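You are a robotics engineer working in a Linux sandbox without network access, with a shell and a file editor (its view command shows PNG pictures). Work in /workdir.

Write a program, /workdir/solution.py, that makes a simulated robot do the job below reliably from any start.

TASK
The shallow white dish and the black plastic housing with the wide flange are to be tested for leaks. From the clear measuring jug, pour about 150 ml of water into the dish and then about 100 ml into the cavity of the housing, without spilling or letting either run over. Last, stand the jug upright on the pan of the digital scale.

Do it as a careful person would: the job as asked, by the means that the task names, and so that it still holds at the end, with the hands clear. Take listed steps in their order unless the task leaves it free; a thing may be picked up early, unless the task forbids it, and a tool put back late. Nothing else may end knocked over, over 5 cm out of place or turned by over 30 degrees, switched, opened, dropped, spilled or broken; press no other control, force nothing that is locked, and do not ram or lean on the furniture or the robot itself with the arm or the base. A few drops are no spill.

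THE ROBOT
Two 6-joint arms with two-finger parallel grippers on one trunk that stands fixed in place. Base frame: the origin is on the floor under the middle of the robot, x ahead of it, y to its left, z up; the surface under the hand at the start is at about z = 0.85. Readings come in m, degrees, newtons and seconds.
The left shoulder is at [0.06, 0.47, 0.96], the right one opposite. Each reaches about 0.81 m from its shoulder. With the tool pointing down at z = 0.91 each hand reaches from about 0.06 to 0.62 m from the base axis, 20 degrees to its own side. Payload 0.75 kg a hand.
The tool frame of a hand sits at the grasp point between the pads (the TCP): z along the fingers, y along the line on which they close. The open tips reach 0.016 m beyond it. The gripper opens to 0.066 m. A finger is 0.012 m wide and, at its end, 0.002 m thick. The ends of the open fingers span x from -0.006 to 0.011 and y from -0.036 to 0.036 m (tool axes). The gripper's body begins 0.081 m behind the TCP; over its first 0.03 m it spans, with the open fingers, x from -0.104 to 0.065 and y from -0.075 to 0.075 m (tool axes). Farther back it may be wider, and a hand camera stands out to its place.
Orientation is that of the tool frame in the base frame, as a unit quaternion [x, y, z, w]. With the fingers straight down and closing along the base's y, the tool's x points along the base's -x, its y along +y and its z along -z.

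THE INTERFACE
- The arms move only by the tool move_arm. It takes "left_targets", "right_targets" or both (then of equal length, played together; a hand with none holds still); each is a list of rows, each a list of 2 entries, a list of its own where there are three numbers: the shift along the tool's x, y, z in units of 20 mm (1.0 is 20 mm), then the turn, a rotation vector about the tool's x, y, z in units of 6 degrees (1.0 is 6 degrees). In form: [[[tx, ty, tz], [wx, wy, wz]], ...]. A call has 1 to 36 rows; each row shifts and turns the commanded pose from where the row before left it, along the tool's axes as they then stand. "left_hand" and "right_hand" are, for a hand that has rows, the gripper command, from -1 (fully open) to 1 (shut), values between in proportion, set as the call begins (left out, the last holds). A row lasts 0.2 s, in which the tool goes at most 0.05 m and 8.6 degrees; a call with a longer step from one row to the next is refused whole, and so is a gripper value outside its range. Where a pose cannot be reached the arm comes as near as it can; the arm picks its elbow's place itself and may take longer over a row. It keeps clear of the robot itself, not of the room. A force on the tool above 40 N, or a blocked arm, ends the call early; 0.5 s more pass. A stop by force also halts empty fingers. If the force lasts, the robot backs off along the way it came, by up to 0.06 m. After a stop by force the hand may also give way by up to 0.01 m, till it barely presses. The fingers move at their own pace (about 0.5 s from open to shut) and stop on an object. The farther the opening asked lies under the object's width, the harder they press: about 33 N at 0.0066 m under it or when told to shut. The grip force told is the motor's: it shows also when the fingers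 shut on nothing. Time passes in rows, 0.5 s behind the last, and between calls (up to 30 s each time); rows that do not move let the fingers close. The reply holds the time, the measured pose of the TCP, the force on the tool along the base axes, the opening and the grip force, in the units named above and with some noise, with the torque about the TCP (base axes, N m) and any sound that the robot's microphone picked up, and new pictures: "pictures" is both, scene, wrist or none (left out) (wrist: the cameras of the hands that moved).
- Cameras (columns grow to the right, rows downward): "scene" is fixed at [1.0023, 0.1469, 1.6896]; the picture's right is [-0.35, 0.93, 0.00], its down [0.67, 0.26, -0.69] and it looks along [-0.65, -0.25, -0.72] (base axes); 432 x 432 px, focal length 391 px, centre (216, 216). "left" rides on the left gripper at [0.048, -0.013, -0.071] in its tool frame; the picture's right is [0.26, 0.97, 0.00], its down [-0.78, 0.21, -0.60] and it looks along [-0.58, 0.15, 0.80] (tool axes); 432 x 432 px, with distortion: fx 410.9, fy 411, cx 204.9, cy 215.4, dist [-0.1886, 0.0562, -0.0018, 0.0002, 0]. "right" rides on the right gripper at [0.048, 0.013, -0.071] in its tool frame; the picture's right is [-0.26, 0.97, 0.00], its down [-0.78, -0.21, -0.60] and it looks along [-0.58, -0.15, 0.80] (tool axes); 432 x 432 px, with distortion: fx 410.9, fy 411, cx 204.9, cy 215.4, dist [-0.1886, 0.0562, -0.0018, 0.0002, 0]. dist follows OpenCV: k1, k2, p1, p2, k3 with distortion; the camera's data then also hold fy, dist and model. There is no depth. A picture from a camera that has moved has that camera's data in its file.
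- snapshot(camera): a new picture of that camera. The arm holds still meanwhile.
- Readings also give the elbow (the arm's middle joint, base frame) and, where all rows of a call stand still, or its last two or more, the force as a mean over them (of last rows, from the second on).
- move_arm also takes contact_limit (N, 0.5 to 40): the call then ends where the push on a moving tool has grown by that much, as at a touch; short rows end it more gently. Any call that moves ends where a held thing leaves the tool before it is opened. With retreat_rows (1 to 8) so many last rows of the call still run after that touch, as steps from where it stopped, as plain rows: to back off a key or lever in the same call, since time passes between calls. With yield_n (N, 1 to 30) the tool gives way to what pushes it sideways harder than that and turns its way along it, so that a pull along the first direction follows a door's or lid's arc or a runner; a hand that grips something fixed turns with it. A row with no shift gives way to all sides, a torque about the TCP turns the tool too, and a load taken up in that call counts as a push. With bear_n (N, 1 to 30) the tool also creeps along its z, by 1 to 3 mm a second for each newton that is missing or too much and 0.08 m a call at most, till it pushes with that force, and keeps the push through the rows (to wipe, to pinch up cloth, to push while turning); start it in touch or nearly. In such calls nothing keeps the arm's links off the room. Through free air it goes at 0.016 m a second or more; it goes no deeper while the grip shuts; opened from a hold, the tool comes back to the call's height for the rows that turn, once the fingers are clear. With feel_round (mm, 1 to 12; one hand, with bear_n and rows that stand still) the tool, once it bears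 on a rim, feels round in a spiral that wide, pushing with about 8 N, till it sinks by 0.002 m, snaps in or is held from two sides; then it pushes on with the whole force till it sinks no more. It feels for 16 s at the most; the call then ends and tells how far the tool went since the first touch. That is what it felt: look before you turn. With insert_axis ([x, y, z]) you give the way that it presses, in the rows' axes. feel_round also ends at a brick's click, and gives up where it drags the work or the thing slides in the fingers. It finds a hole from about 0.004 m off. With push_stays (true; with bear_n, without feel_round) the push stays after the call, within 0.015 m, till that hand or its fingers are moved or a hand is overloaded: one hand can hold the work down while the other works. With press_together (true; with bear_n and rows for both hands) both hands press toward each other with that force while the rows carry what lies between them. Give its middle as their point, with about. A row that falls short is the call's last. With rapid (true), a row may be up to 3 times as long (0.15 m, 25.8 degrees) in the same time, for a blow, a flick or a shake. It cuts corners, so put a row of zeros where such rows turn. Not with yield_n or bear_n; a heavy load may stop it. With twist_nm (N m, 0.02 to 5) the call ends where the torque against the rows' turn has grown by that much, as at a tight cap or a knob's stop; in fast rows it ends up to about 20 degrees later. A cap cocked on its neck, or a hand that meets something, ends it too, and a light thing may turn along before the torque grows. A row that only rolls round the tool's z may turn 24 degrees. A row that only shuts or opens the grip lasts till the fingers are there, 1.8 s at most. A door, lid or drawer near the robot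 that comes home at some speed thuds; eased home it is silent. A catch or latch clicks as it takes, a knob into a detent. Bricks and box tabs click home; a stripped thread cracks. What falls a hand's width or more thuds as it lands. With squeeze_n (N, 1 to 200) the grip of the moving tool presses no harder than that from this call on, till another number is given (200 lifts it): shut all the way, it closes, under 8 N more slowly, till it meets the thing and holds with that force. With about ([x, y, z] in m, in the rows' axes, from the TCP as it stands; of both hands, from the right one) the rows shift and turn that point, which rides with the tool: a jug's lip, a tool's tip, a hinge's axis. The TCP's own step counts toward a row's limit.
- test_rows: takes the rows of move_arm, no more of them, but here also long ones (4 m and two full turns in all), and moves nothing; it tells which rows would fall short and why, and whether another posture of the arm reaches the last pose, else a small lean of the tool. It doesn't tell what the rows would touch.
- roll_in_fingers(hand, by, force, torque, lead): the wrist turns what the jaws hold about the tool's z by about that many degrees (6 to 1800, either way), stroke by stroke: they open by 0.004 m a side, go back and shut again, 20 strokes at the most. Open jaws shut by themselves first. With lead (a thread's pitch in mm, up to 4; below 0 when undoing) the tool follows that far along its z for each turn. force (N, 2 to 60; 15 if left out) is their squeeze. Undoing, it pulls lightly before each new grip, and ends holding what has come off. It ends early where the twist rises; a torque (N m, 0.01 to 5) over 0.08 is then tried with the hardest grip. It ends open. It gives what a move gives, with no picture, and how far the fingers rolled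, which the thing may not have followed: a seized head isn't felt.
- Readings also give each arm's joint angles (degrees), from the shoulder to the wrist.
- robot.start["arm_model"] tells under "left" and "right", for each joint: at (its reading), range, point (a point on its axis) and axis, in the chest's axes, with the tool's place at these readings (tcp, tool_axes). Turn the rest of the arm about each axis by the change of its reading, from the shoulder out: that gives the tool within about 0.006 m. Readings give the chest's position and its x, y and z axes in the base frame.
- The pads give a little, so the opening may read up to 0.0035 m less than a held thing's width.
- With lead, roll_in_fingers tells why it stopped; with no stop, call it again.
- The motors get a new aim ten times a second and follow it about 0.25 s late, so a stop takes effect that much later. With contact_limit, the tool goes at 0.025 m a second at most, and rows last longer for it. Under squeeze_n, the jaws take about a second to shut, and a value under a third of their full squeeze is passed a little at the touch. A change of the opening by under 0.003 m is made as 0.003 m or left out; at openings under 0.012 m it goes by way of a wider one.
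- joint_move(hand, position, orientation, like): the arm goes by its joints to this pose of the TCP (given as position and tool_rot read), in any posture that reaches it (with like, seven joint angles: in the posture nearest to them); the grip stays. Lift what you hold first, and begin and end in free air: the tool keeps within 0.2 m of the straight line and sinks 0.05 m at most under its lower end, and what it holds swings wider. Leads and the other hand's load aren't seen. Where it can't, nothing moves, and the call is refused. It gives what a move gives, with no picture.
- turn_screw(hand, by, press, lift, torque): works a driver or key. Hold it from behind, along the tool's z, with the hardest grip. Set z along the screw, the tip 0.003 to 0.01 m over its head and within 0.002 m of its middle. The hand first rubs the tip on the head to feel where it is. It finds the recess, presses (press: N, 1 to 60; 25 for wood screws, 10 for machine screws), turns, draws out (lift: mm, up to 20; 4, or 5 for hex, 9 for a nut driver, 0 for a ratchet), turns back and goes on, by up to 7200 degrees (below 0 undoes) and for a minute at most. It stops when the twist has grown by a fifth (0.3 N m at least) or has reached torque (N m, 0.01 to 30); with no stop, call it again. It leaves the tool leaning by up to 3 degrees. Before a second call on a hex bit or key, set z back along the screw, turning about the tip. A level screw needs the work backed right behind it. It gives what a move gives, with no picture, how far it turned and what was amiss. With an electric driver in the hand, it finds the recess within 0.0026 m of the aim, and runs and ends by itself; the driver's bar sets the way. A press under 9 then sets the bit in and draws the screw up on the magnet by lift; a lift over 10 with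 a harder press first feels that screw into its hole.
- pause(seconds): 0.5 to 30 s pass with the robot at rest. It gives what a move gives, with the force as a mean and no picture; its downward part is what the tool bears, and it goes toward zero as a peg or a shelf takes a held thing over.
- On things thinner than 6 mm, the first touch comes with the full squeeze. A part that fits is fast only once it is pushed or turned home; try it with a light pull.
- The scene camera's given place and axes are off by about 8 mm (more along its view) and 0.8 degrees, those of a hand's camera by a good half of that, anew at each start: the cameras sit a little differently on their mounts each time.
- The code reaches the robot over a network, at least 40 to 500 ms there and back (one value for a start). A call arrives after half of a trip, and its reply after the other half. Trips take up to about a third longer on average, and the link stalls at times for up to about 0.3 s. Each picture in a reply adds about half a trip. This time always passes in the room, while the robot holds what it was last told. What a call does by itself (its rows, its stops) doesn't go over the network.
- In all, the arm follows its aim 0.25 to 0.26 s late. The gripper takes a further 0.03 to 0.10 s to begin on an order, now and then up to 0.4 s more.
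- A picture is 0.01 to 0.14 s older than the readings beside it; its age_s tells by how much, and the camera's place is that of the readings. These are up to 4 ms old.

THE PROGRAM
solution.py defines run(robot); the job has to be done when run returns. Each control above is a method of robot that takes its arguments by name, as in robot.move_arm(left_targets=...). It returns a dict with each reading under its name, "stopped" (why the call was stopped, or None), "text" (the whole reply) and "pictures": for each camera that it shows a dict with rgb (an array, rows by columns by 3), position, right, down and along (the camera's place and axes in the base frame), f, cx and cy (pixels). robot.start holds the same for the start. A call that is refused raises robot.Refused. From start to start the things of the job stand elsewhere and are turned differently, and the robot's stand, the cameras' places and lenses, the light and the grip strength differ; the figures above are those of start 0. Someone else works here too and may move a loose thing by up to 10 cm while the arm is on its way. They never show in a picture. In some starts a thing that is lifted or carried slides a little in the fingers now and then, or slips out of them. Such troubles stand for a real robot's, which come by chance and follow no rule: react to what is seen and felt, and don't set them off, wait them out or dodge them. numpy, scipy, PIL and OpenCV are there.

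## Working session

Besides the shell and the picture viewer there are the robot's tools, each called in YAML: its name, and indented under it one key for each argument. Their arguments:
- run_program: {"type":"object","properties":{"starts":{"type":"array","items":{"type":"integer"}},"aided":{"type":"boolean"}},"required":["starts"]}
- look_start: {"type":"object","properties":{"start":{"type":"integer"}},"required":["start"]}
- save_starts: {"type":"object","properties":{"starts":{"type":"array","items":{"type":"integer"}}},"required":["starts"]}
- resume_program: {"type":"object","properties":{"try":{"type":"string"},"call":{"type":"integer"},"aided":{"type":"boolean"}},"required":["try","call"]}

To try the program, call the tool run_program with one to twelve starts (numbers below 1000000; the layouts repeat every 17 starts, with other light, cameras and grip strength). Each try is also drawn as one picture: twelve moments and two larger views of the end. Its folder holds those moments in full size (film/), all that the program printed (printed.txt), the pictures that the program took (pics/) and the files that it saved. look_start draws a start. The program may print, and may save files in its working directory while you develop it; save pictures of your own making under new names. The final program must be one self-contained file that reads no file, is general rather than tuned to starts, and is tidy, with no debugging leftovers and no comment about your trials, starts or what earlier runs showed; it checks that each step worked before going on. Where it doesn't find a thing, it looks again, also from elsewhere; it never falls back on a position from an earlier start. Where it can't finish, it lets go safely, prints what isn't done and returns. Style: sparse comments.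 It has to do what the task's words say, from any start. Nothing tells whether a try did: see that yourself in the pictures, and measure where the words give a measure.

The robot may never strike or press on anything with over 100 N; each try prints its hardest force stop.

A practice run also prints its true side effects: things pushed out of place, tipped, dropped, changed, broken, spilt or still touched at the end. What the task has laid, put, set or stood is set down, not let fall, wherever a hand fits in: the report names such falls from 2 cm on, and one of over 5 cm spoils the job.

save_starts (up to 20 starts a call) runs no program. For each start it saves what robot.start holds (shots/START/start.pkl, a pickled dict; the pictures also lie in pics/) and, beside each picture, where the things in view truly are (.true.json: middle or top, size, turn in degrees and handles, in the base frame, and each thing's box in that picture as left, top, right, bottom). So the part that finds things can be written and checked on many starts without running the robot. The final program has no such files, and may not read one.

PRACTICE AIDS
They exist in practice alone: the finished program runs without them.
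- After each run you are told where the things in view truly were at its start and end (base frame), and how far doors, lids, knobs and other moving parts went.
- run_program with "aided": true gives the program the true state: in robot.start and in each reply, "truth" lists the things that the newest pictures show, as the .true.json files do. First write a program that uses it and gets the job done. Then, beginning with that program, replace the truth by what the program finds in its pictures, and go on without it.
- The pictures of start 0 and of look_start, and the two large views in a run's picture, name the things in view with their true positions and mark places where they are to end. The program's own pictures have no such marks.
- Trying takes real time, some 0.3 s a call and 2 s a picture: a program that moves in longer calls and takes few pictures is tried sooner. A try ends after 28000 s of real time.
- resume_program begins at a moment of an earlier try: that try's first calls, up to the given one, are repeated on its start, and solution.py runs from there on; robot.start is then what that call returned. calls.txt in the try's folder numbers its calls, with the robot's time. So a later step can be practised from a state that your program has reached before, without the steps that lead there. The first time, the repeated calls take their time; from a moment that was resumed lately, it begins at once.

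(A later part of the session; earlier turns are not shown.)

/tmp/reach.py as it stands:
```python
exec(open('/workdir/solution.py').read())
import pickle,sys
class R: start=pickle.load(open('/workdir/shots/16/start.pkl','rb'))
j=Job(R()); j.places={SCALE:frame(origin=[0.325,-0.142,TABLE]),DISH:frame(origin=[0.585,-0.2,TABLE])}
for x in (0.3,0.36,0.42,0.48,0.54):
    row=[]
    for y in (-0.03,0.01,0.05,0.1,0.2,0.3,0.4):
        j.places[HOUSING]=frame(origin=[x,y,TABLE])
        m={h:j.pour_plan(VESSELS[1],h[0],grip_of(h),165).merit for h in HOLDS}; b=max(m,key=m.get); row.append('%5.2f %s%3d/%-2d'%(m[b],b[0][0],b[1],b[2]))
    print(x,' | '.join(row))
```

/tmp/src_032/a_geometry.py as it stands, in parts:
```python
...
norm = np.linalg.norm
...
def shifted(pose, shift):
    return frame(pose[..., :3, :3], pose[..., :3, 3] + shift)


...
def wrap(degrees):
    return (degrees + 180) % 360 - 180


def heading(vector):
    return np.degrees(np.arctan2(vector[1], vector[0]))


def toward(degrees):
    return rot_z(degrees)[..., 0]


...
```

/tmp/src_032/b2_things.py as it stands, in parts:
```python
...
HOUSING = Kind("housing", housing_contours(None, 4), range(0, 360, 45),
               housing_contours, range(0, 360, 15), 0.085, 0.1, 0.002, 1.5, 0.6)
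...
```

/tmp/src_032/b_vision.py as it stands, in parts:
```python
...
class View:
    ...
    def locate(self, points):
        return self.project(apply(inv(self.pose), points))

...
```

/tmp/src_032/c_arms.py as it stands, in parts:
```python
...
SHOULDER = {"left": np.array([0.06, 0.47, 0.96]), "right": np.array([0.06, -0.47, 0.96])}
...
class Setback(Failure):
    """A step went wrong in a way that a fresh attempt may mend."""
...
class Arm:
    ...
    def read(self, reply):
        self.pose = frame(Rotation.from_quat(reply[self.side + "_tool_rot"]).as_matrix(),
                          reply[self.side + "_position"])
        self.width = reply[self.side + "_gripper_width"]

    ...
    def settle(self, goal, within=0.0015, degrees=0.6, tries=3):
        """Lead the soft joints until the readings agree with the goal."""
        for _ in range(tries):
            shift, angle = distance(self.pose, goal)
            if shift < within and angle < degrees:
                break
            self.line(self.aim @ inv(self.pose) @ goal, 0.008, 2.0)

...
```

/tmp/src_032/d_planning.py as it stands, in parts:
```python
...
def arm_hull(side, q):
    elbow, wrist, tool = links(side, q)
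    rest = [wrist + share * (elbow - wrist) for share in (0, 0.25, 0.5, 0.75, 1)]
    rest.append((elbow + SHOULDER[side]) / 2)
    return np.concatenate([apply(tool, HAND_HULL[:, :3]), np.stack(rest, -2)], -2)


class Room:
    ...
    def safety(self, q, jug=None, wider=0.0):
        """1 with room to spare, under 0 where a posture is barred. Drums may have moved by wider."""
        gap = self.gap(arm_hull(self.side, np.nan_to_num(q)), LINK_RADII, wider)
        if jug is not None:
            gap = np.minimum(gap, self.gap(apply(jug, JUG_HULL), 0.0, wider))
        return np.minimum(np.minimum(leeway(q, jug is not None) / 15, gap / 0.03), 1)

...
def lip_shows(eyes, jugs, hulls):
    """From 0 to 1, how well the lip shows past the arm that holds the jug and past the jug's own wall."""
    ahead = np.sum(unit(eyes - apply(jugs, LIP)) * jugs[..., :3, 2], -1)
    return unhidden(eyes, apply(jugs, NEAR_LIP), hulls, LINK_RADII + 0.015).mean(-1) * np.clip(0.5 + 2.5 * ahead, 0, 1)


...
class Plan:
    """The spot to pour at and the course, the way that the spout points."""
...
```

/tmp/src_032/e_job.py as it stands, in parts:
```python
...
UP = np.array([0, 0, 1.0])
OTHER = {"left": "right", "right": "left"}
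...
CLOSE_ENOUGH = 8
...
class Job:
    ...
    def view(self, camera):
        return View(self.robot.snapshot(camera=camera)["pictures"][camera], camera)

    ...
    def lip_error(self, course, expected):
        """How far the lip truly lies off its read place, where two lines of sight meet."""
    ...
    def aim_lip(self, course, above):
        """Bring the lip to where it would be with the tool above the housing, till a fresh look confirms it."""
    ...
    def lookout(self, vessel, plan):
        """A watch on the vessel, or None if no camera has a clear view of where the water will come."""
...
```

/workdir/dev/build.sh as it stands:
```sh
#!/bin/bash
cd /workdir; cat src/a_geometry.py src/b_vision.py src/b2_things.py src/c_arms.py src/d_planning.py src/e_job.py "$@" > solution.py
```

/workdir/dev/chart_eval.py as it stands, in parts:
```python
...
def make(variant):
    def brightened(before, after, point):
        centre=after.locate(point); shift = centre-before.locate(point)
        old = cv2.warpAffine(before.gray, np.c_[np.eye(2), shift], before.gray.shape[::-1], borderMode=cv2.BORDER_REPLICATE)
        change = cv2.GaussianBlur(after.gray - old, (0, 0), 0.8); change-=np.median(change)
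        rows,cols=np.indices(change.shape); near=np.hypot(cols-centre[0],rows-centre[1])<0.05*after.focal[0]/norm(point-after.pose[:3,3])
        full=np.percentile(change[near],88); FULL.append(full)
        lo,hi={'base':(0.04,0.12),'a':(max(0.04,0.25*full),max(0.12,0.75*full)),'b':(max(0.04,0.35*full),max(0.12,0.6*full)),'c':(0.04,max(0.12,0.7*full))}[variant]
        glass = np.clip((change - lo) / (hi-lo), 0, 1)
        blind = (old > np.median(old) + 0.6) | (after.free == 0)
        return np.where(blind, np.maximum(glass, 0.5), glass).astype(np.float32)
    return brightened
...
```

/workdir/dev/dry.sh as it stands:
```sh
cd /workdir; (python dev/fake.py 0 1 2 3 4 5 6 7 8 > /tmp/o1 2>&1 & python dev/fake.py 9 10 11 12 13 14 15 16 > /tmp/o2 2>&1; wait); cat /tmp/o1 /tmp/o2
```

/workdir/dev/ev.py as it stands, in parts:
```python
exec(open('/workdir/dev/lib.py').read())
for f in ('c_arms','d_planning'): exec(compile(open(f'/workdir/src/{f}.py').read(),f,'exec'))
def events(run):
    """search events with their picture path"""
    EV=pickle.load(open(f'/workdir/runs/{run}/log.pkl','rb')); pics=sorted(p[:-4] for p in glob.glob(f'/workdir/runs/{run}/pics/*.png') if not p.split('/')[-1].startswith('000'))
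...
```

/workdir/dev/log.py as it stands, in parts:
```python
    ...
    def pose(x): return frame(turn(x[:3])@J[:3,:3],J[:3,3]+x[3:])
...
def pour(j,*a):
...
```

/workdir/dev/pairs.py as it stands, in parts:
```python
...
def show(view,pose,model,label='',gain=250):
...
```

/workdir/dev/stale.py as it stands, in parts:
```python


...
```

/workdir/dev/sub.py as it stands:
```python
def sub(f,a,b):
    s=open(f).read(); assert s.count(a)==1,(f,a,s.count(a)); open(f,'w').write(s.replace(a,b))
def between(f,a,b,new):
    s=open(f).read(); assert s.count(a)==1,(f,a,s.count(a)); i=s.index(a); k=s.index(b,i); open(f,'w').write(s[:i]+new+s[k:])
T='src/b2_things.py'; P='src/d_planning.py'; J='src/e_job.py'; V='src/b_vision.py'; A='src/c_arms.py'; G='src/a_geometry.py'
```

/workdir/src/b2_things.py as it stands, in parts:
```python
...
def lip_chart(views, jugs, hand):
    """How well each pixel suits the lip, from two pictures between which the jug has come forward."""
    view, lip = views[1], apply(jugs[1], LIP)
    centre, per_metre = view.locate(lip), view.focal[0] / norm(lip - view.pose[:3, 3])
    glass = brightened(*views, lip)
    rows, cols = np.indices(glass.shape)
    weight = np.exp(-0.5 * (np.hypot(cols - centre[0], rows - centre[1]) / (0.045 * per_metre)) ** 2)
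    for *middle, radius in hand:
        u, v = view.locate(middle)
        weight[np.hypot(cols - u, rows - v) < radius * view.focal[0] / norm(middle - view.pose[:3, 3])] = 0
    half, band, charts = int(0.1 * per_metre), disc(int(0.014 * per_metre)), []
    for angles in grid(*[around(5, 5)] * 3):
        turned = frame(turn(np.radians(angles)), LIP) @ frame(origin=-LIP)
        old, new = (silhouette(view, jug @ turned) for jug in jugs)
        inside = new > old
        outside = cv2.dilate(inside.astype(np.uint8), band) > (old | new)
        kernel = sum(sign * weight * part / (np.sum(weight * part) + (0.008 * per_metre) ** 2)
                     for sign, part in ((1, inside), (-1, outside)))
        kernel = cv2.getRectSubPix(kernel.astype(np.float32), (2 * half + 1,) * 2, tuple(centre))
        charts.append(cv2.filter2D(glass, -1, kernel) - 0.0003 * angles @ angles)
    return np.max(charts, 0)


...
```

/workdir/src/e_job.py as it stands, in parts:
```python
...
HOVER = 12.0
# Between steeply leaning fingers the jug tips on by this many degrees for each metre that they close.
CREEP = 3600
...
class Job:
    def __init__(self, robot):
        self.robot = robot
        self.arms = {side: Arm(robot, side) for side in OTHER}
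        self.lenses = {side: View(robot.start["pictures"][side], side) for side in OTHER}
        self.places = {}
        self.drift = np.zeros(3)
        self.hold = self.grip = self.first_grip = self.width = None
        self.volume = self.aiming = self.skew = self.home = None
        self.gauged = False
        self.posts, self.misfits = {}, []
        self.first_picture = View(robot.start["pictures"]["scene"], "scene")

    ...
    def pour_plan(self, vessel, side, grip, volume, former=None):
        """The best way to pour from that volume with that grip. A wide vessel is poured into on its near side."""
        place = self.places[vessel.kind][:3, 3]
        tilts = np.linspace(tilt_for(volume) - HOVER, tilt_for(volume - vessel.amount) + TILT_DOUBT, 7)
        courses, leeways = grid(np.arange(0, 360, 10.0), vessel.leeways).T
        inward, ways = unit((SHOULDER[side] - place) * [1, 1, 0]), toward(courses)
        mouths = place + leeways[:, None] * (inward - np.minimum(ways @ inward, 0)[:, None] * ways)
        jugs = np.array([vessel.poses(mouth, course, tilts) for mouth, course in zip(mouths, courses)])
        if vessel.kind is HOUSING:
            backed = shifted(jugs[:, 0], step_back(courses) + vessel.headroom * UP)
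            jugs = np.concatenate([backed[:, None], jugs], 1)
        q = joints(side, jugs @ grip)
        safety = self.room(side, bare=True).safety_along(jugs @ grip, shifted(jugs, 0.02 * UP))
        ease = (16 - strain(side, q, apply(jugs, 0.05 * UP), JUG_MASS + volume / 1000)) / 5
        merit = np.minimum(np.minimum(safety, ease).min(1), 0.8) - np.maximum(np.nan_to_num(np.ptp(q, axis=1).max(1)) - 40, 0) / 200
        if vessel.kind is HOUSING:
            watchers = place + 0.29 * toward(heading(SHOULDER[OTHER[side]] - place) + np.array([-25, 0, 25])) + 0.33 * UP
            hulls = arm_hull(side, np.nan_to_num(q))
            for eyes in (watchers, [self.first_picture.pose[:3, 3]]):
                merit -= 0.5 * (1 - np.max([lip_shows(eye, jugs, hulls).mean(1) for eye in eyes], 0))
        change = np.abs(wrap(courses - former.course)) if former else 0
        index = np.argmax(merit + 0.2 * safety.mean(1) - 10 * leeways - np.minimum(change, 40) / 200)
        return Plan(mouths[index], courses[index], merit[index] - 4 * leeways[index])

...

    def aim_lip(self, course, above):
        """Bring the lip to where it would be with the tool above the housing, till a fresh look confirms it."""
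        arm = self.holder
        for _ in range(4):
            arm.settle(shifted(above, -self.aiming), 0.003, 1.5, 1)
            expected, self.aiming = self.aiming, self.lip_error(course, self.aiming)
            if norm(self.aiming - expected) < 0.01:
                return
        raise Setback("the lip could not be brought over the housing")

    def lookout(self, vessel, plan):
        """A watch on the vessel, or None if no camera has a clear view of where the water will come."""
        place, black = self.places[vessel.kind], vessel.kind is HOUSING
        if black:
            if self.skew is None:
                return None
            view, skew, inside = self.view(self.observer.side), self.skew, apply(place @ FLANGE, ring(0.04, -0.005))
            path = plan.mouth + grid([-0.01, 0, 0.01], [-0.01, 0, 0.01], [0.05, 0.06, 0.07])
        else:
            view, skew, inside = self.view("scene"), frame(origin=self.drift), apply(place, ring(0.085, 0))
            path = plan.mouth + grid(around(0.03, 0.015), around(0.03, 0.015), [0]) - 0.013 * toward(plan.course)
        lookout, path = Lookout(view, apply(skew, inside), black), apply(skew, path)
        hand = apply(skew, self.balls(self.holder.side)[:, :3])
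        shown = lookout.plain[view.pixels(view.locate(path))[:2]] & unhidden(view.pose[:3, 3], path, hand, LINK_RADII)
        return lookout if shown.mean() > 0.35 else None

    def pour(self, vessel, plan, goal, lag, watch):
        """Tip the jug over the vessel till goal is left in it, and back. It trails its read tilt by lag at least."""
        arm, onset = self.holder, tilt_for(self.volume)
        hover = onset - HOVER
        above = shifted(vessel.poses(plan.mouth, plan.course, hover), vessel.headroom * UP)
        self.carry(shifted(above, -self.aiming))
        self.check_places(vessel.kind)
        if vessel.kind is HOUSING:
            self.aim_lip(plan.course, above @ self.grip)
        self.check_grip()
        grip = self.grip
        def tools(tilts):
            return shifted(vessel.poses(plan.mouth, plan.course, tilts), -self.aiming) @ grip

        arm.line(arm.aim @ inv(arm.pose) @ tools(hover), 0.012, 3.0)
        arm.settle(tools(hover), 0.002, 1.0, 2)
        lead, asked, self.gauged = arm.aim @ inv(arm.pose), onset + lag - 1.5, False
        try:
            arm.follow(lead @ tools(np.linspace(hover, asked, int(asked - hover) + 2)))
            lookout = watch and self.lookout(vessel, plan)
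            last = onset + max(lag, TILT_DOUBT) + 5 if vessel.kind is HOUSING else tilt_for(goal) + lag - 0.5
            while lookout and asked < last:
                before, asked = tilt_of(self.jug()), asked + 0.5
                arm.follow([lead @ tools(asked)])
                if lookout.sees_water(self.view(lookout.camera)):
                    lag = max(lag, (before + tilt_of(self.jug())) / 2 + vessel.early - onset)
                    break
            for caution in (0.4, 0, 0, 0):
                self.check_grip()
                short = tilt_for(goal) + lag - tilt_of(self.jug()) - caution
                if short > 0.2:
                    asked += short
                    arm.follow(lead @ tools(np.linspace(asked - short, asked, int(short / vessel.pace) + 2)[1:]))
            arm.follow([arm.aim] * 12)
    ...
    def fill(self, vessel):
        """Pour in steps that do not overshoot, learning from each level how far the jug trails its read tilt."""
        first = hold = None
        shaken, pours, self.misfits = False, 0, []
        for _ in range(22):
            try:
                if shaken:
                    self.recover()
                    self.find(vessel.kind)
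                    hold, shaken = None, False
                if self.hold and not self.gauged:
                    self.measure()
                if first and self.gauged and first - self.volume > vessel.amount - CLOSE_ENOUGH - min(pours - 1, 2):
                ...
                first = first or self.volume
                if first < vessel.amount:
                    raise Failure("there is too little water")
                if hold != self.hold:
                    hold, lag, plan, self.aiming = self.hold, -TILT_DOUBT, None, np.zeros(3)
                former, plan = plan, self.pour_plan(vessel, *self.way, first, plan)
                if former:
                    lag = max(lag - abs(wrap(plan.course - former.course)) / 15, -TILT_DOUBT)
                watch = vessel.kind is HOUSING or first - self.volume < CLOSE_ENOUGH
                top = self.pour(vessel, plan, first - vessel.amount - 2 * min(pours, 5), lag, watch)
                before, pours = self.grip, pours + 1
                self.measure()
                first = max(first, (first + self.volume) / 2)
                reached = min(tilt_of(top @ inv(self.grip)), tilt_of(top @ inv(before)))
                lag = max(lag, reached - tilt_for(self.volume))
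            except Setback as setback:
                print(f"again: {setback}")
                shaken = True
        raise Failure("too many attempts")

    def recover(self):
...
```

```bash
cd /workdir && cat > /tmp/e1.py <<'EOF'
exec(open('dev/sub.py').read())
between(T,'''def brightened(before, after, point):''','''    blind = (old''','''def brightened(before, after, point):
    """1 where glass has come into the picture, 0 where not or only a shadow has left, a half where it can't show."""
    centre = after.locate(point)
    shift = np.c_[np.eye(2), centre - before.locate(point)]
    old = cv2.warpAffine(before.gray, shift, before.gray.shape[::-1], borderMode=cv2.BORDER_REPLICATE)
    change = cv2.GaussianBlur(after.gray - old, (0, 0), 0.8)
    change -= np.median(change)
    full = np.percentile(change[metres_from(after, point) < 0.05], 88)
    glass = np.interp(change, (max(0.04, 0.35 * full), max(0.12, 0.6 * full)), (0, 1))
''')
sub(T,'''def brightened(before, after, point):''','''def metres_from(view, point):
    """For each pixel, how far beside the point it looks."""
    (rows, cols), (u, v) = np.indices(view.gray.shape), view.locate(point)
    return np.hypot(cols - u, rows - v) * norm(point - view.pose[:3, 3]) / view.focal[0]


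def brightened(before, after, point):''')
between(T,'''    rows, cols = np.indices(glass.shape)''','''    half, band, charts''','''    weight = np.exp(-0.5 * (metres_from(view, lip) / 0.045) ** 2)
    for ball in hand:
        weight[metres_from(view, ball[:3]) < ball[3]] = 0
''')
between(J,'''    def aim_lip(self''','''    def lookout(self''','''    def aim_lip(self, course, above):
        """Bring the lip to where it would be with the tool above the housing, till a fresh look confirms it."""
        arm, errors = self.holder, []
        for allowed in (0.01, 0.011, 0.015, 0.018, 0.02):
            expected = self.aiming
            arm.settle(shifted(above, -expected), 0.003, 1.5, 1)
            errors.append(self.lip_error(course, expected))
            self.aiming = np.median(errors, 0)
            if norm(errors[-1] - expected) < allowed:
                return
        raise Setback("the lip could not be brought over the housing")

''')
between(J,'''        merit = np.minimum(np.minimum(safety, ease).min(1), 0.8)''','''        return Plan(''','''        swing = np.nan_to_num(np.ptp(q, axis=1).max(1))
        merit = np.minimum(np.minimum(safety, ease).min(1), 0.8) - np.maximum(swing - 40, 0) / 200
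        if vessel.kind is HOUSING:
            bearings = heading(SHOULDER[OTHER[side]] - place) + np.array([-25, 0, 25])
            cameras = place + 0.29 * toward(bearings) + 0.33 * UP, [self.first_picture.pose[:3, 3]]
            hulls = arm_hull(side, np.nan_to_num(q))
            shown = np.mean([np.max([lip_shows(eye, jugs, hulls).mean(1) for eye in eyes], 0) for eyes in cameras], 0)
            merit = np.maximum(merit + shown - 1, merit * (0.1 + 0.23 * shown))
        change = np.minimum(np.abs(wrap(courses - former.course)), 40) if former else 0
        mishaps = sum(np.abs(wrap(courses - course)) < 25 for course in self.failed_courses)
        index = np.argmax(merit + 0.2 * safety.mean(1) - 10 * leeways - change / 200 - 0.08 * mishaps)
''')
sub(J,"self.posts, self.misfits = {}, []","self.posts, self.misfits, self.failed_courses = {}, [], []")
sub(J,'''        first = hold = None
        shaken, pours, self.misfits = False, 0, []
''','''        first = hold = plan = None
        shaken, pours, self.misfits, self.failed_courses = False, 0, [], []
''')
sub(J,'''                print(f"again: {setback}")
                shaken = True
''','''                print(f"again: {setback}")
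                self.failed_courses += [plan.course] if plan else []
                shaken, plan = True, None
''')
sub(J,'''                watch = vessel.kind is HOUSING or first - self.volume < CLOSE_ENOUGH
                top = self.pour(vessel, plan, first - vessel.amount - 2 * min(pours, 5), lag, watch)
''','''                watch = vessel.kind is HOUSING or first - self.volume < CLOSE_ENOUGH
                early = vessel.early - WET_DELAY * (pours > 0) if watch else None
                top = self.pour(vessel, plan, first - vessel.amount - 2 * min(pours, 5), lag, early)
''')
between(J,'''    def pour(self, vessel, plan, goal, lag, watch):''','''        arm, onset = self.holder''','''    def pour(self, vessel, plan, goal, lag, early):
        """Tip the jug over the vessel till goal is left in it, and back. Returns the tool's pose at the steepest.

        The jug trails its read tilt by lag at least. Unless early is None, the first water tells by how much.
        """
''')
sub(J,"lookout = watch and self.lookout(vessel, plan)","lookout = early is not None and self.lookout(vessel, plan)")
sub(J,"/ 2 + vessel.early - onset)","/ 2 + early - onset)")
sub(J,'''# Between steeply''','''# New water shows this many degrees later in a vessel that is already wet.
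WET_DELAY = 1.2
# Between steeply''')
EOF
python /tmp/e1.py && sh dev/build.sh && python /tmp/reach.py && sh dev/build.sh dev/log.py && sh dev/dry.sh | sed 's/ [sr]:[0-9./fe]*//g; s/| t .*//; s/pour(c//g; s/ down pick/ /g' | cut -c1-170
```

```text
0.3  0.76 l 35/24 |  0.76 l 35/12 |  0.77 l 35/12 |  0.78 l 35/12 |  0.79 l 35/24 |  0.79 l 35/0  |  0.76 l 35/24
0.36  0.74 l 35/24 |  0.76 l 35/24 |  0.77 l 35/24 |  0.78 l 35/24 |  0.78 l 35/12 |  0.79 l 35/24 |  0.77 l 35/24
0.42  0.31 r-35/24 |  0.70 l 35/24 |  0.70 l 35/24 |  0.71 l 35/24 |  0.74 l 35/24 |  0.75 l 35/24 |  0.75 l 35/24
0.48  0.11 r-35/24 |  0.08 l-57/35 |  0.17 l-35/24 |  0.31 l 35/24 |  0.59 l 35/12 |  0.65 l 35/0  |  0.66 l 35/0 
0.54  0.05 r-57/35 | -0.03 l-57/35 |  0.06 l-57/35 |  0.08 l-35/24 |  0.18 l 35/24 |  0.46 l 35/24 |  0.50 l 35/12
0 pick(r57/35) 300 m0.72 l19 q68) (l35/0) 250 m0.63 l0 q72) (r-35/0) | dish: 162 ml housing: 103 ml Done. 
1 pick(r35/12) 300 m0.61 l19 q59) 300 m0.61 l19 q59) (l35/0) 240 m0.58 l0 q60) (r-35/0) | dish: 152 ml housing: 104 ml Done. 
2 pick(r35/24) 330 m0.51 l43 q63) (l35/0) 230 m0.59 l0 q61) (r-35/0) | dish: 160 ml housing: 102 ml Done. 
3 pick(r-35/12) [look/measure -0.01@0] 120 m0.61 l34 q60) 120 m0.61 l34 q60) (l35/0) 240 m0.36 l0 q58) (r-35/0) | dish: 144 ml housing: 104 ml Done. 
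4 pick(r35/12) 280 m0.66 l34 q66) (l35/0) 250 m0.77 l0 q66) (r-35/0) | dish: 165 ml housing: 104 ml Done. 
5 pick(r35/24) 300 m0.72 l19 q63) (l35/0) 250 m0.71 l0 q55) (r-35/0) | dish: 160 ml housing: 102 ml Done. 
6 pick(r-35/24) 120 m0.61 l34 q61) 120 m0.61 l34 q61) (l35/12) 240 m0.56 l0 q59) (r-35/0) | dish: 144 ml housing: 104 ml Done. 
7 pick(r-57/35) 140 m0.60 l34 q70) (l35/24) 270 m0.64 l0 q67) | dish: 165 ml housing: 104 ml Done. 
8 pick(r35/12) 300 m0.73 l0 q59) (l35/0) 250 m0.61 l0 q60) (r-35/0) | dish: 159 ml housing: 101 ml Done. 
9 pick(r57/35) 290 m0.61 l47 q73) (l35/0) 250 m0.49 l0 q72) (r-35/0) | dish: 160 ml housing: 102 ml Done. 
10 pick(r57/35) [look/measure -0.92@0] 300 m0.66 l35 q70) (l35/0) 240 m0.69 l0 q70) (r-35/0) | dish: 159 ml housing: 101 ml Done. 
11 pick(r-35/12) [look/measure -1.29@0] 110 m0.68 l19 q60) (l35/24) 250 m0.63 l0 q61) (r-35/0) | dish: 164 ml housing: 104 ml Done. 
12 pick(r-35/24) 130 m0.66 l34 q65) (l35/0) 240 m0.72 l0 q63) (l-35/0) | dish: 157 ml housing: 100 ml Done. 
13 pick(r-57/35) 150 m0.72 l20 q71) 150 m0.72 l20 q73) (l35/0) 240 m0.39 l0 q74) (l-35/0) | dish: 141 ml housing: 103 ml Done. 
14 pick(r57/35) 280 m0.61 l48 q76) 280 m0.61 l48 q79) (l35/0) 250 m0.73 l0 q80) (r-35/0) | dish: 148 ml housing: 104 ml Done. 
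15 pick(r57/35) 300 m0.53 l47 q69) (l35/0) 210 m0.74 l0 q65) | dish: 159 ml housing: 101 ml Done. 
16 pick(r35/12) 290 m0.72 l19 q63) (l35/12) (l35/12) 240 m0.55 l0 q51) (r-35/0) | dish: 163 ml housing: 104 ml Done. 
```

```bash
cd /workdir && python - <<'EOF'
exec(open('dev/sub.py').read())
sub(J,"        index = np.argmax(merit + 0.2 * safety.mean(1) - 10 * leeways - change / 200 - 0.08 * mishaps)","        index = np.argmax(merit + 0.2 * safety.mean(1) - 10 * leeways - change / 200 - 0.08 * mishaps - (merit < 0.04))")
EOF
cat src/a_geometry.py src/b_vision.py; sed -n '76,186p' src/b2_things.py; sed -n '/^class Lookout/,$p' src/b2_things.py | tail -n +11
```

```text
"""Pour 150 ml into the dish and 100 ml into the housing, then stand the jug on the scale."""
from dataclasses import dataclass, replace
from itertools import combinations

import cv2
import numpy as np
from scipy.ndimage import gaussian_filter1d, map_coordinates
from scipy.spatial.transform import Rotation

inv = np.linalg.inv
norm = np.linalg.norm

TABLE = 0.85


# ---------------------------------------------------------------- geometry

def turn(vector):
    return Rotation.from_rotvec(np.asarray(vector, float)).as_matrix()


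def turn_of(rotation):
    return Rotation.from_matrix(rotation).as_rotvec()


def about_axis(axis, degrees):
    c, s = np.cos(np.radians(degrees)), np.sin(np.radians(degrees))
    i, j = (axis + 1) % 3, (axis + 2) % 3
    rotation = np.zeros(np.shape(degrees) + (3, 3))
    rotation[..., axis, axis] = 1
    rotation[..., i, i], rotation[..., i, j], rotation[..., j, i], rotation[..., j, j] = c, -s, s, c
    return rotation


def rot_x(degrees):
    return about_axis(0, degrees)


def rot_y(degrees):
    return about_axis(1, degrees)


def rot_z(degrees):
    return about_axis(2, degrees)


def frame(rotation=np.eye(3), origin=(0, 0, 0)):
    pose = np.zeros(np.broadcast_shapes(np.shape(rotation)[:-2], np.shape(origin)[:-1]) + (4, 4))
    pose[..., :3, :3], pose[..., :3, 3], pose[..., 3, 3] = rotation, origin, 1
    return pose


def apply(pose, points):
    origin = pose[..., :3, 3] if np.ndim(points) == 1 else pose[..., None, :3, 3]
    return np.asarray(points) @ np.swapaxes(pose[..., :3, :3], -1, -2) + origin


def shifted(pose, shift):
    return frame(pose[..., :3, :3], pose[..., :3, 3] + shift)


def unit(vectors):
    vectors = np.asarray(vectors, float)
    return vectors / np.maximum(norm(vectors, axis=-1, keepdims=True), 1e-12)


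def wrap(degrees):
    return (degrees + 180) % 360 - 180


def heading(vector):
    return np.degrees(np.arctan2(vector[1], vector[0]))


def toward(degrees):
    return rot_z(degrees)[..., 0]


def angle_between(a, b):
    return np.degrees(np.arccos(np.clip(unit(a) @ unit(b), -1, 1)))


def distance(a, b):
    """Shift (m) and turn (degrees) between two poses."""
    return norm(a[:3, 3] - b[:3, 3]), np.degrees(norm(turn_of(a[:3, :3].T @ b[:3, :3])))


def blend(a, b, share):
    share = np.asarray(share)[..., None]
    rotation = a[:3, :3] @ turn(share * turn_of(a[:3, :3].T @ b[:3, :3]))
    return frame(rotation, a[:3, 3] + share * (b[:3, 3] - a[:3, 3]))


def mean_pose(poses):
    poses = np.array(poses)
    return frame(Rotation.from_matrix(poses[:, :3, :3]).mean().as_matrix(), poses[:, :3, 3].mean(0))


def tilt_of(pose):
    return angle_between(pose[:3, 2], [0, 0, 1])


def camera_axes(right, down, along):
    u, _, vt = np.linalg.svd(np.array([right, down, along], float).T)
    return u @ vt


def circle(radius, z, count=64):
    angle = np.linspace(0, 2 * np.pi, count, endpoint=False)
    return np.c_[radius * np.cos(angle), radius * np.sin(angle), z + 0 * angle]


# ---------------------------------------------------------------- pictures

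# Contours: a bright line, or the edge of something bright, dark, or bright apart from thin glints.
RIDGE, BRIGHT, DARK, MATT = range(4)
DIRECTIONS = 16

# Where a hand's open fingers stand in its own picture.
FINGERS = {
    "right": [[(0, 215), (70, 165), (95, 215), (60, 432), (0, 432)],
              [(335, 105), (432, 120), (432, 370), (335, 165)]],
    "left": [[(0, 120), (85, 98), (85, 160), (0, 340)],
             [(345, 160), (432, 222), (432, 432), (360, 432), (320, 205)]],
}


class View:
    """A picture with its camera model. The pose is the one that the robot reads."""

    def __init__(self, picture, camera, shrink=1):
        self.picture, self.camera = picture, camera
        self.pose = frame(camera_axes(picture["right"], picture["down"], picture["along"]),
                          picture["position"])
        self.focal = np.array([picture["f"], picture.get("fy", picture["f"])]) / shrink
        self.centre = np.array([picture["cx"], picture["cy"]]) / shrink - 0.5
        self.dist = np.asarray(picture.get("dist", np.zeros(5)), float)
        gray = np.asarray(picture["rgb"], np.float32).mean(2)
        gray = cv2.resize(gray, None, fx=1 / shrink, fy=1 / shrink,
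                          interpolation=cv2.INTER_AREA if shrink >= 1 else cv2.INTER_LINEAR)
        self.gray = np.log(gray + 0.25 * np.median(gray) + 3)
        self.matt = cv2.morphologyEx(self.gray, cv2.MORPH_OPEN, disc(2))
        self.free = np.zeros(gray.shape, np.uint8)
        self.free[3:-3, 3:-3] = 1
        for outline in FINGERS.get(camera, []):
            cv2.fillPoly(self.free, [np.divide(outline, shrink).astype(np.int32)], 0)
        self._strips, self._maps = {}, {}

    def scaled(self, pixel, away):
        """The picture resampled so that a pixel is about that wide at that distance."""
        wanted = pixel * self.picture["f"] / away
        return View(self.picture, self.camera, min((0.5, 0.75, 1, 1.5, 2), key=lambda k: abs(np.log(k / wanted))))

    def locate(self, points):
        return self.project(apply(inv(self.pose), points))

    def project(self, points):
        depth = np.maximum(points[..., 2], 1e-3)
        x, y = points[..., 0] / depth, points[..., 1] / depth
        r2 = np.minimum(x * x + y * y, 1.5)
        k1, k2, p1, p2, k3 = self.dist
        gain = 1 + r2 * (k1 + r2 * (k2 + r2 * k3))
        return np.stack([x * gain + 2 * p1 * x * y + p2 * (r2 + 2 * x * x),
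                         y * gain + p1 * (r2 + 2 * y * y) + 2 * p2 * x * y], -1) * self.focal + self.centre

    def pixels(self, uv):
        """Rows, columns and whether the scene can be seen there."""
        height, width = self.free.shape
        col = np.clip(np.rint(uv[..., 0]), 0, width - 1).astype(int)
        row = np.clip(np.rint(uv[..., 1]), 0, height - 1).astype(int)
        return row, col, self.free[row, col] > 0

    def outline(self, points, tangents):
        """Picture points, tangents and outward normals of a loop given in camera axes."""
        uv = self.project(points)
        along = unit(self.project(points + 1e-4 * tangents) - uv)
        return uv, along, np.stack([-along[..., 1], along[..., 0]], -1)

    def strip(self, direction, offset):
        """Brightness averaged along a short line that lies offset pixels out in that direction."""
        if direction >= DIRECTIONS // 2:
            direction, offset = direction - DIRECTIONS // 2, -offset
        if (direction, offset) not in self._strips:
            y, x = np.mgrid[-6:7, -6:7].astype(np.float32)
            c, s = toward(360 * direction / DIRECTIONS)[:2]
            kernel = np.exp(-0.5 * ((c * x + s * y - offset) / 0.9) ** 2 - 0.5 * ((c * y - s * x) / 2.8) ** 2)
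            self._strips[direction, offset] = cv2.filter2D(self.gray, -1, kernel / kernel.sum())
        return self._strips[direction, offset]

    def evidence(self, kind, contrast, slack):
        """For each direction, how much each pixel looks like a contour of that kind."""
        if (kind, contrast, slack) not in self._maps:
            if kind == RIDGE:
                maps = [self.strip(d, 0) - np.maximum(self.strip(d, -3), self.strip(d, 3)) for d in range(DIRECTIONS)]
            else:
                maps = [polarised(self.strip(d, -1.5) - self.strip(d, 1.5), kind) for d in range(DIRECTIONS)]
            maps = np.maximum(maps, 0)
            maps = np.maximum(maps - np.roll(maps, DIRECTIONS // 4, 0), 0) * (maps >= 0.75 * maps.max(0))
            maps = maps / (maps + contrast)
            maps = np.array([cv2.dilate(m, disc(slack)) for m in maps])
            self._maps[kind, contrast, slack] = maps - cv2.blur(maps.mean(0), (21, 21))
        return self._maps[kind, contrast, slack]


def disc(radius):
    return cv2.getStructuringElement(cv2.MORPH_ELLIPSE, (2 * radius + 1,) * 2)


def polarised(step, kind):
    return -step if kind == DARK else step


class Contour:
    """The shown part of a loop that runs anticlockwise round what is bright or dark."""

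    def __init__(self, loop, kind, contrast, shown=slice(None)):
        self.points = loop[shown]
        self.tangents = unit(np.roll(loop, -1, 0) - np.roll(loop, 1, 0))[shown]
        self.kind, self.contrast = kind, contrast


def scan(view, contours, poses, slack=3):
    """Score the contours at many poses (base frame) at once."""
    if len(poses) > 8000:
        return np.concatenate([scan(view, contours, poses[i:i + 8000], slack) for i in range(0, len(poses), 8000)])
    poses = (inv(view.pose) @ poses).astype(np.float32)
    total, seen, whole = 0, 0, 0
    for contour in contours:
        uv, _, normal = view.outline(apply(poses, contour.points),
                                     contour.tangents @ np.swapaxes(poses[..., :3, :3], -1, -2))
        direction = np.rint(np.arctan2(normal[..., 1], normal[..., 0]) * DIRECTIONS / (2 * np.pi))
        row, col, visible = view.pixels(uv)
        value = view.evidence(contour.kind, contour.contrast, slack)[direction.astype(int) % DIRECTIONS, row, col]
        total, seen, whole = total + (value * visible).sum(-1), seen + visible.sum(-1), whole + len(contour.points)
    return 2 * total / (seen + whole)


def match(view, contour, pose, reach):
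    """The nearest fitting edge along each point's normal: place, normal, trust, visibility, offset."""
    uv, along, normal = view.outline(apply(pose, contour.points), contour.tangents @ pose[:3, :3].T)
    offsets = np.arange(-reach - 6, reach + 6.01, 0.5)
    grid = (uv[:, None, None] + offsets[None, :, None, None] * normal[:, None, None]
            + np.arange(-2.5, 2.6, 1.25)[None, None, :, None] * along[:, None, None])
    picture = view.matt if contour.kind == MATT else view.gray
    profile = map_coordinates(picture, [grid[..., 1], grid[..., 0]], order=1, mode="nearest").mean(2)
    if contour.kind == RIDGE:
        profile = gaussian_filter1d(profile, 1.8, axis=1)
        contrast = profile - np.maximum(np.roll(profile, 7, 1), np.roll(profile, -7, 1))
        sharp = 2 * profile - np.roll(profile, 4, 1) - np.roll(profile, -4, 1)
    else:
        sharp = contrast = polarised(-5 * gaussian_filter1d(profile, 1.8, axis=1, order=1), contour.kind)
    peak = (sharp >= np.roll(sharp, 1, 1)) & (sharp > np.roll(sharp, -1, 1)) & (np.abs(offsets) <= reach)
    strength = np.maximum(contrast, 0) * peak
    strength = strength / (strength + contour.contrast)
    best = np.argmax(strength * np.exp(-0.4 * (offsets / reach) ** 2), 1).clip(1, len(offsets) - 2)
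    index = np.arange(len(uv))
    before, at, after = (sharp[index, best + k] for k in (-1, 0, 1))
    offset = offsets[best] + np.clip(0.25 * (after - before) / np.maximum(2 * at - before - after, 1e-9), -0.25, 0.25)
    visible = view.pixels(uv)[2]
    trust = np.clip((strength[index, best] - 0.2) / 0.3, 0, 1) * visible
    return uv + offset[:, None] * normal, normal, trust, visible, offset


@dataclass
class Sighting:
    """A fitted thing. Its pose is in the base frame as the camera's own arm reads it."""
    view: View
    pose: np.ndarray
    shape: np.ndarray
    support: np.ndarray
    quality: float


def refine(view, model, pose, prior, tilt_sd, height_sd=0.05, yaw_sd=30.0, shape=(), shape_sd=(),
           reaches=(6, 4, 3, 2, 1.5), tolerance=1.1):
    """Fit the pose and the shape numbers of model(eye, *shape) to the picture's edges."""
    to_camera = inv(view.pose)
    shape = first = np.array(shape, float)
    sd = np.r_[np.radians([tilt_sd, tilt_sd, yaw_sd]), 0.05, 0.05, height_sd, shape_sd]

    def moved(step):
        return frame(turn(step[:3]) @ pose[:3, :3], pose[:3, 3] + step[3:6]), shape + step[6:]

    for reach in reaches:
        eye = apply(inv(pose), view.pose[:3, 3])
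        contours = model(eye, *shape)
        found = [match(view, contour, to_camera @ pose, reach) for contour in contours]
        targets, normals, weights = (np.concatenate([f[k] for f in found]) for k in range(3))

        def misfit(step):
            at, numbers = moved(step)
            points = np.vstack([c.points for c in (model(eye, *numbers) if step[6:].any() else contours)])
            return np.sum((view.project(apply(to_camera @ at, points)) - targets) * normals, 1)

        step = np.zeros(len(sd))
        error = misfit(step)
        slopes = np.array([(misfit(1e-5 * axis) - error) / 1e-5 for axis in np.eye(len(sd))]).T
        strain = np.r_[turn_of(pose[:3, :3] @ prior[:3, :3].T), pose[:3, 3] - prior[:3, 3], shape - first]
        for softness in (1.0, 0.6, 0.4, 0.3, 0.3):
            robust = weights / (1 + ((error + slopes @ step) / (softness * reach + 0.3)) ** 2) ** 2
            information = slopes.T @ (robust[:, None] * slopes) + np.diag(sd ** -2.0)
            step = -np.linalg.solve(information, slopes.T @ (robust * error) + strain / sd ** 2)
        pose, shape = moved(step)
    support, seen, sizes = [], [], []
    for contour in model(apply(inv(pose), view.pose[:3, 3]), *shape):
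        _, _, trust, visible, offset = match(view, contour, to_camera @ pose, tolerance + 1.5)
        support.append(trust @ (np.abs(offset) < tolerance) / max(visible.sum(), 1))
        seen.append(visible.sum())
        sizes.append(len(visible))
    quality = np.average(support, weights=sizes) * np.sqrt(sum(seen) / sum(sizes))
    return Sighting(view, pose, shape, np.array(support), quality)


def grid(*axes):
    return np.stack(np.meshgrid(*axes, indexing="ij"), -1).reshape(-1, len(axes))


def around(half, step):
    count = int(np.ceil(half / step - 1e-9))
    return step * np.arange(-count, count + 1)


def peaks(scores, places, count, apart):
    """Indices of the best scores that lie apart from each other."""
    scores, chosen = scores.copy(), []
    while len(chosen) < count and np.isfinite(scores.max()):
        chosen.append(np.argmax(scores))
        scores[norm(places - places[chosen[-1]], axis=1) < apart] = -np.inf
    return chosen

# The wedge of a finger, with the middle of its tip as the origin.
FINGER = [edge((-0.016, 0.03), (-0.005, 0), 9), edge((-0.005, 0), (0.005, 0), 5), edge((0.005, 0), (0.016, 0.03), 9)]


@dataclass(eq=False)
class Kind:
    """How a thing is looked for: a rough outline with its yaws, then its contours with theirs."""
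    name: str
    outline: list
    rough_yaws: range
    contours: object
    yaws: range
    radius: float
    top: float
    pixel: float
    tolerance: float
    sure: float


JUG = Kind("jug", [Contour(circle(0.06, RIM[2], 24), RIDGE, 0.025)], range(1),
           rim_contours, range(0, 360, 8), 0.105, 0.146, 0.0007, 1.2, 0.62)
WEIGHED = replace(JUG, outline=JUG.outline + [Contour(SHELL[0][::4], DARK, 0.05)], contours=weighed_contours,
                  pixel=0.001, tolerance=1.5, sure=0.5)
DISH = Kind("dish", [Contour(circle(0.093, 0.018, 24), BRIGHT, 0.3)], range(1),
            dish_contours, range(1), 0.095, 0.022, 0.0026, 2.0, 0.55)
HOUSING = Kind("housing", housing_contours(None, 4), range(0, 360, 45),
               housing_contours, range(0, 360, 15), 0.085, 0.1, 0.002, 1.5, 0.6)
SCALE = Kind("scale", [Contour(rectangle(0.085, 0.11, 0.018, 0.015, 24), BRIGHT, 0.15)], range(0, 180, 10),
             scale_contours, range(0, 360, 5), 0.135, 0.02, 0.0026, 1.3, 0.65)


def volume_at(level):
    """Millilitres in the jug with the water that high on its axis."""
    radius = FLOOR_RADIUS + TAPER * (level - FLOOR)
    return 0.95e6 * np.pi * (radius ** 3 - FLOOR_RADIUS ** 3) / (3 * TAPER)


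def varied(pose, top, cells):
    """Poses shifted by the first three columns, then yawed and leant about their top by the rest."""
    pivot = frame(origin=[0, 0, top])
    turns = frame(rot_x(cells[:, 4]) @ rot_y(cells[:, 5]) @ rot_z(cells[:, 3]))
    return shifted(pose @ pivot @ turns @ inv(pivot), cells[:, :3])


def search(view, kind, guess, half, count=3, yaws=None, lean=0):
    """Fits of a thing within half (x, y, z) and lean degrees of a guessed pose, best first."""
    eye, free = view.pose[:3, 3], view.camera != "scene"
    away = norm(apply(guess, [0, 0, kind.top]) - eye)
    view = view.scaled(kind.pixel, away)
    step = 4.5 * away / view.focal[0]
    deep = 18 * step * away
    cells = grid(around(half[0], step), around(half[1], step), around(free * half[2], deep),
                 kind.rough_yaws, around(lean, 5), around(lean, 5))
    roughs = varied(guess, kind.top, cells)
    near = grid(around(step, step / 2), around(step, step / 2), around(free * deep / 2, deep / 2),
                yaws or kind.yaws, *[around(min(lean, 3), 3)] * 2)
    found = []
    for rough in roughs[peaks(scan(view, kind.outline, roughs), cells * [1, 1, 0.6, 0, 0.002, 0.002], count, 0.02)]:
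        ray = unit(apply(rough, [0, 0, kind.top]) - eye)
        poses = shifted(varied(rough, kind.top, near * [1, 1, 0, 1, 1, 1]), near[:, 2:3] * ray)
        scores = scan(view, kind.contours(apply(inv(rough), eye)), poses, 2)
        fits = [refine(view, kind.contours, pose, pose, *((3.0, 0.03) if free else (0.5, 0.01)),
                       tolerance=kind.tolerance) for pose in poses[peaks(scores, toward(near[:, 3]), 4, 0.15)]]
        found.append(max(fits, key=lambda fit: fit.quality))
    return sorted(found, key=lambda fit: -fit.quality)


def spout_shows(fit):
    spout = Contour(RIM_LINE, RIDGE, 0.025, slice(31, 42))
    _, _, trust, _, offset = match(fit.view, spout, inv(fit.view.pose) @ fit.pose, 2.7)
    return np.mean(trust * (np.abs(offset) < 1.2)) > 0.5


def fit_water(rim, steepest):
    """From a fitted rim, the whole jug with its level and the slope of the water in it."""
    view, eye = rim.view, apply(inv(rim.pose), rim.view.pose[:3, 3])
    leans = grid([0], [0], [0], [0], around(3, 0.5), around(3, 0.5))
    poses = varied(rim.pose, RIM[2], leans)
    floors = scan(view, floor_contours(eye), poses, 1) - 0.005 * np.sum(leans ** 2, 1)
    levels = np.arange(FLOOR + 0.002, 0.085, 0.0012)
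    slopes = grid([0], [0], [0], [0], around(steepest, 2), around(steepest, 2))
    cells = grid(levels, np.tan(np.radians(around(steepest, 2))), np.tan(np.radians(around(steepest, 2))))
    fits = []
    for pose in poses[peaks(floors, leans, 2, 1.2)]:
        water = np.concatenate([scan(view, water_contours(eye, z), varied(pose, z, slopes), 1) for z in levels])
        for level, across, along in cells[peaks(water, cells * [1, 0.04, 0.04], 2, 0.003)]:
            sd = 0.002 + 0.01 * steepest
            fits.append(refine(view, jug_contours, pose, rim.pose, 3.0, shape=(level, -along, across),
                               shape_sd=(0.01, sd, sd), reaches=(3, 3, 2, 2, 1.5, 1.5)))
    return max(fits, key=lambda fit: fit.support.sum())


def silhouette(view, jug):
    mask = np.zeros(view.gray.shape, np.uint8)
    for rings in zip(SHELL, SHELL[1:]):
        corners = view.locate(apply(jug, np.vstack(rings)))
        cv2.fillConvexPoly(mask, cv2.convexHull(np.rint(16 * corners).astype(np.int32)), 1, shift=4)
    return mask


def metres_from(view, point):
    """For each pixel, how far beside the point it looks."""
    (rows, cols), (u, v) = np.indices(view.gray.shape), view.locate(point)
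    return np.hypot(cols - u, rows - v) * norm(point - view.pose[:3, 3]) / view.focal[0]


def brightened(before, after, point):
    """1 where glass has come into the picture, 0 where not or only a shadow has left, a half where it can't show."""
    centre = after.locate(point)
    shift = np.c_[np.eye(2), centre - before.locate(point)]

    def remember(self, view):
        self.level = self.sign * cv2.GaussianBlur(view.gray, (0, 0), 0.8)
        plainest = np.percentile(np.r_[self.level[self.inside > 0], np.inf], 10, method="lower")
        plain = self.level < min(plainest + self.band, np.median(self.level) - 0.5)
        self.plain = cv2.erode(self.inside & plain, self.margin) > 0

    def sees_water(self, view):
        level, plain = self.level, self.plain
        self.remember(view)
        rise = self.level - cv2.dilate(level, disc(1)) - np.median(self.level - level)
        return np.sum(plain & (rise > self.step)) >= 5
```

```bash
cd /workdir && sh dev/build.sh && awk 'length>120{print FILENAME":"FNR": "length}' solution.py; python - <<'EOF'
import ast,re,collections
s=open('/workdir/solution.py').read(); t=ast.parse(s)
names=[n.name for n in ast.walk(t) if isinstance(n,(ast.FunctionDef,ast.ClassDef))]+[x.id for n in t.body if isinstance(n,ast.Assign) for g in n.targets for x in ast.walk(g) if isinstance(x,ast.Name)]+[a.asname or a.name for n in t.body if isinstance(n,(ast.Import,ast.ImportFrom)) for a in n.names]
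print([n for n in names if len(re.findall(r'\b'+n+r'\b',s))<2])
for f in ast.walk(t):
    if isinstance(f,ast.FunctionDef):
        st={x.id for x in ast.walk(f) if isinstance(x,ast.Name) and isinstance(x.ctx,ast.Store)}|{a.arg for a in f.args.args}; ld={x.id for x in ast.walk(f) if isinstance(x,ast.Name) and isinstance(x.ctx,ast.Load)}
        u=st-ld-{'_','self'}
        if u: print(f.name,u)
print(len(s.splitlines()))
EOF
cat dev/lcd2.py dev/puddles.py | cut -c1-200
```

```text
['run']
rim_contours {'eye'}
housing_contours {'eye'}
scale_contours {'eye'}
1646
exec(open('/workdir/dev/ev.py').read())
ims=[]
for run in sys.argv[1:]:
    run=run.rstrip('/').split('/')[-1]; P=sorted(glob.glob(f'/workdir/runs/{run}/pics/*scene.png'))[-1][:-4]; v=vw(P); v0=vw(f'/workdir/runs/{run}/pics/000_scene')
    fit=search(v0,SCALE,frame(origin=[0.485,-0.06,TABLE]),(0.215,0.56,0))[0]; S=fit.pose
    q=np.array([[-.05,-.07,.018],[.03,-.07,.018],[.03,-.11,.018],[-.05,-.11,.018]])
    uv=v.project(apply(inv(v.pose)@S,q)).astype(np.float32)
    H=cv2.getPerspectiveTransform(uv,np.float32([[0,0],[240,0],[240,120],[0,120]]))
    im=cv2.warpPerspective(v.rgb[...,::-1].copy(),H,(240,120),flags=cv2.INTER_LANCZOS4); im=cv2.addWeighted(im,2.0,cv2.GaussianBlur(im,(0,0),6),-1.0,0)
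    try: V=[l for l in open(f'/workdir/runs/{run}/dbg.txt') if 'measure V=' in l][-1].split('V=')[1].split()[0]
    except OSError: V=''
    cv2.putText(im,run.split('start')[1]+' '+V,(4,14),0,0.5,(0,0,255),1,cv2.LINE_AA); ims.append(im)
tile(ims,4)
exec(open('/workdir/dev/lib.py').read())
ims=[]
for run in sys.argv[1:]:
    P=sorted(glob.glob(run+'/pics/*scene.png'),key=lambda p:int(p.split('/')[-1].split('_')[0]))
    v=vw(P[-1][:-4]); H=truth_of(start_truth(int(run.split('start')[1])%17),'housing'); c=v.locate(apply(H,[0,0,0.03])).astype(int).clip(45,432-45)
    im=v.rgb[c[1]-45:c[1]+45,c[0]-45:c[0]+45,::-1].astype(np.float32); im=np.clip(im*110/np.median(im),0,255).astype(np.uint8)
    im=cv2.resize(im,(260,260),interpolation=cv2.INTER_CUBIC); cv2.putText(im,run[5:],(3,14),0,0.5,(0,255,255),1); ims.append(im)
tile(ims,6)
```

```bash
cd /workdir && python - <<'EOF'
exec(open('dev/sub.py').read())
sub(T,"np.percentile(change[metres_from(after, point) < 0.05], 88)","np.percentile(np.r_[change[metres_from(after, point) < 0.05], 0], 88)")
EOF
sh dev/build.sh dev/log.py dev/stale.py && python -c "import solution"
```

```text
(no output)
```

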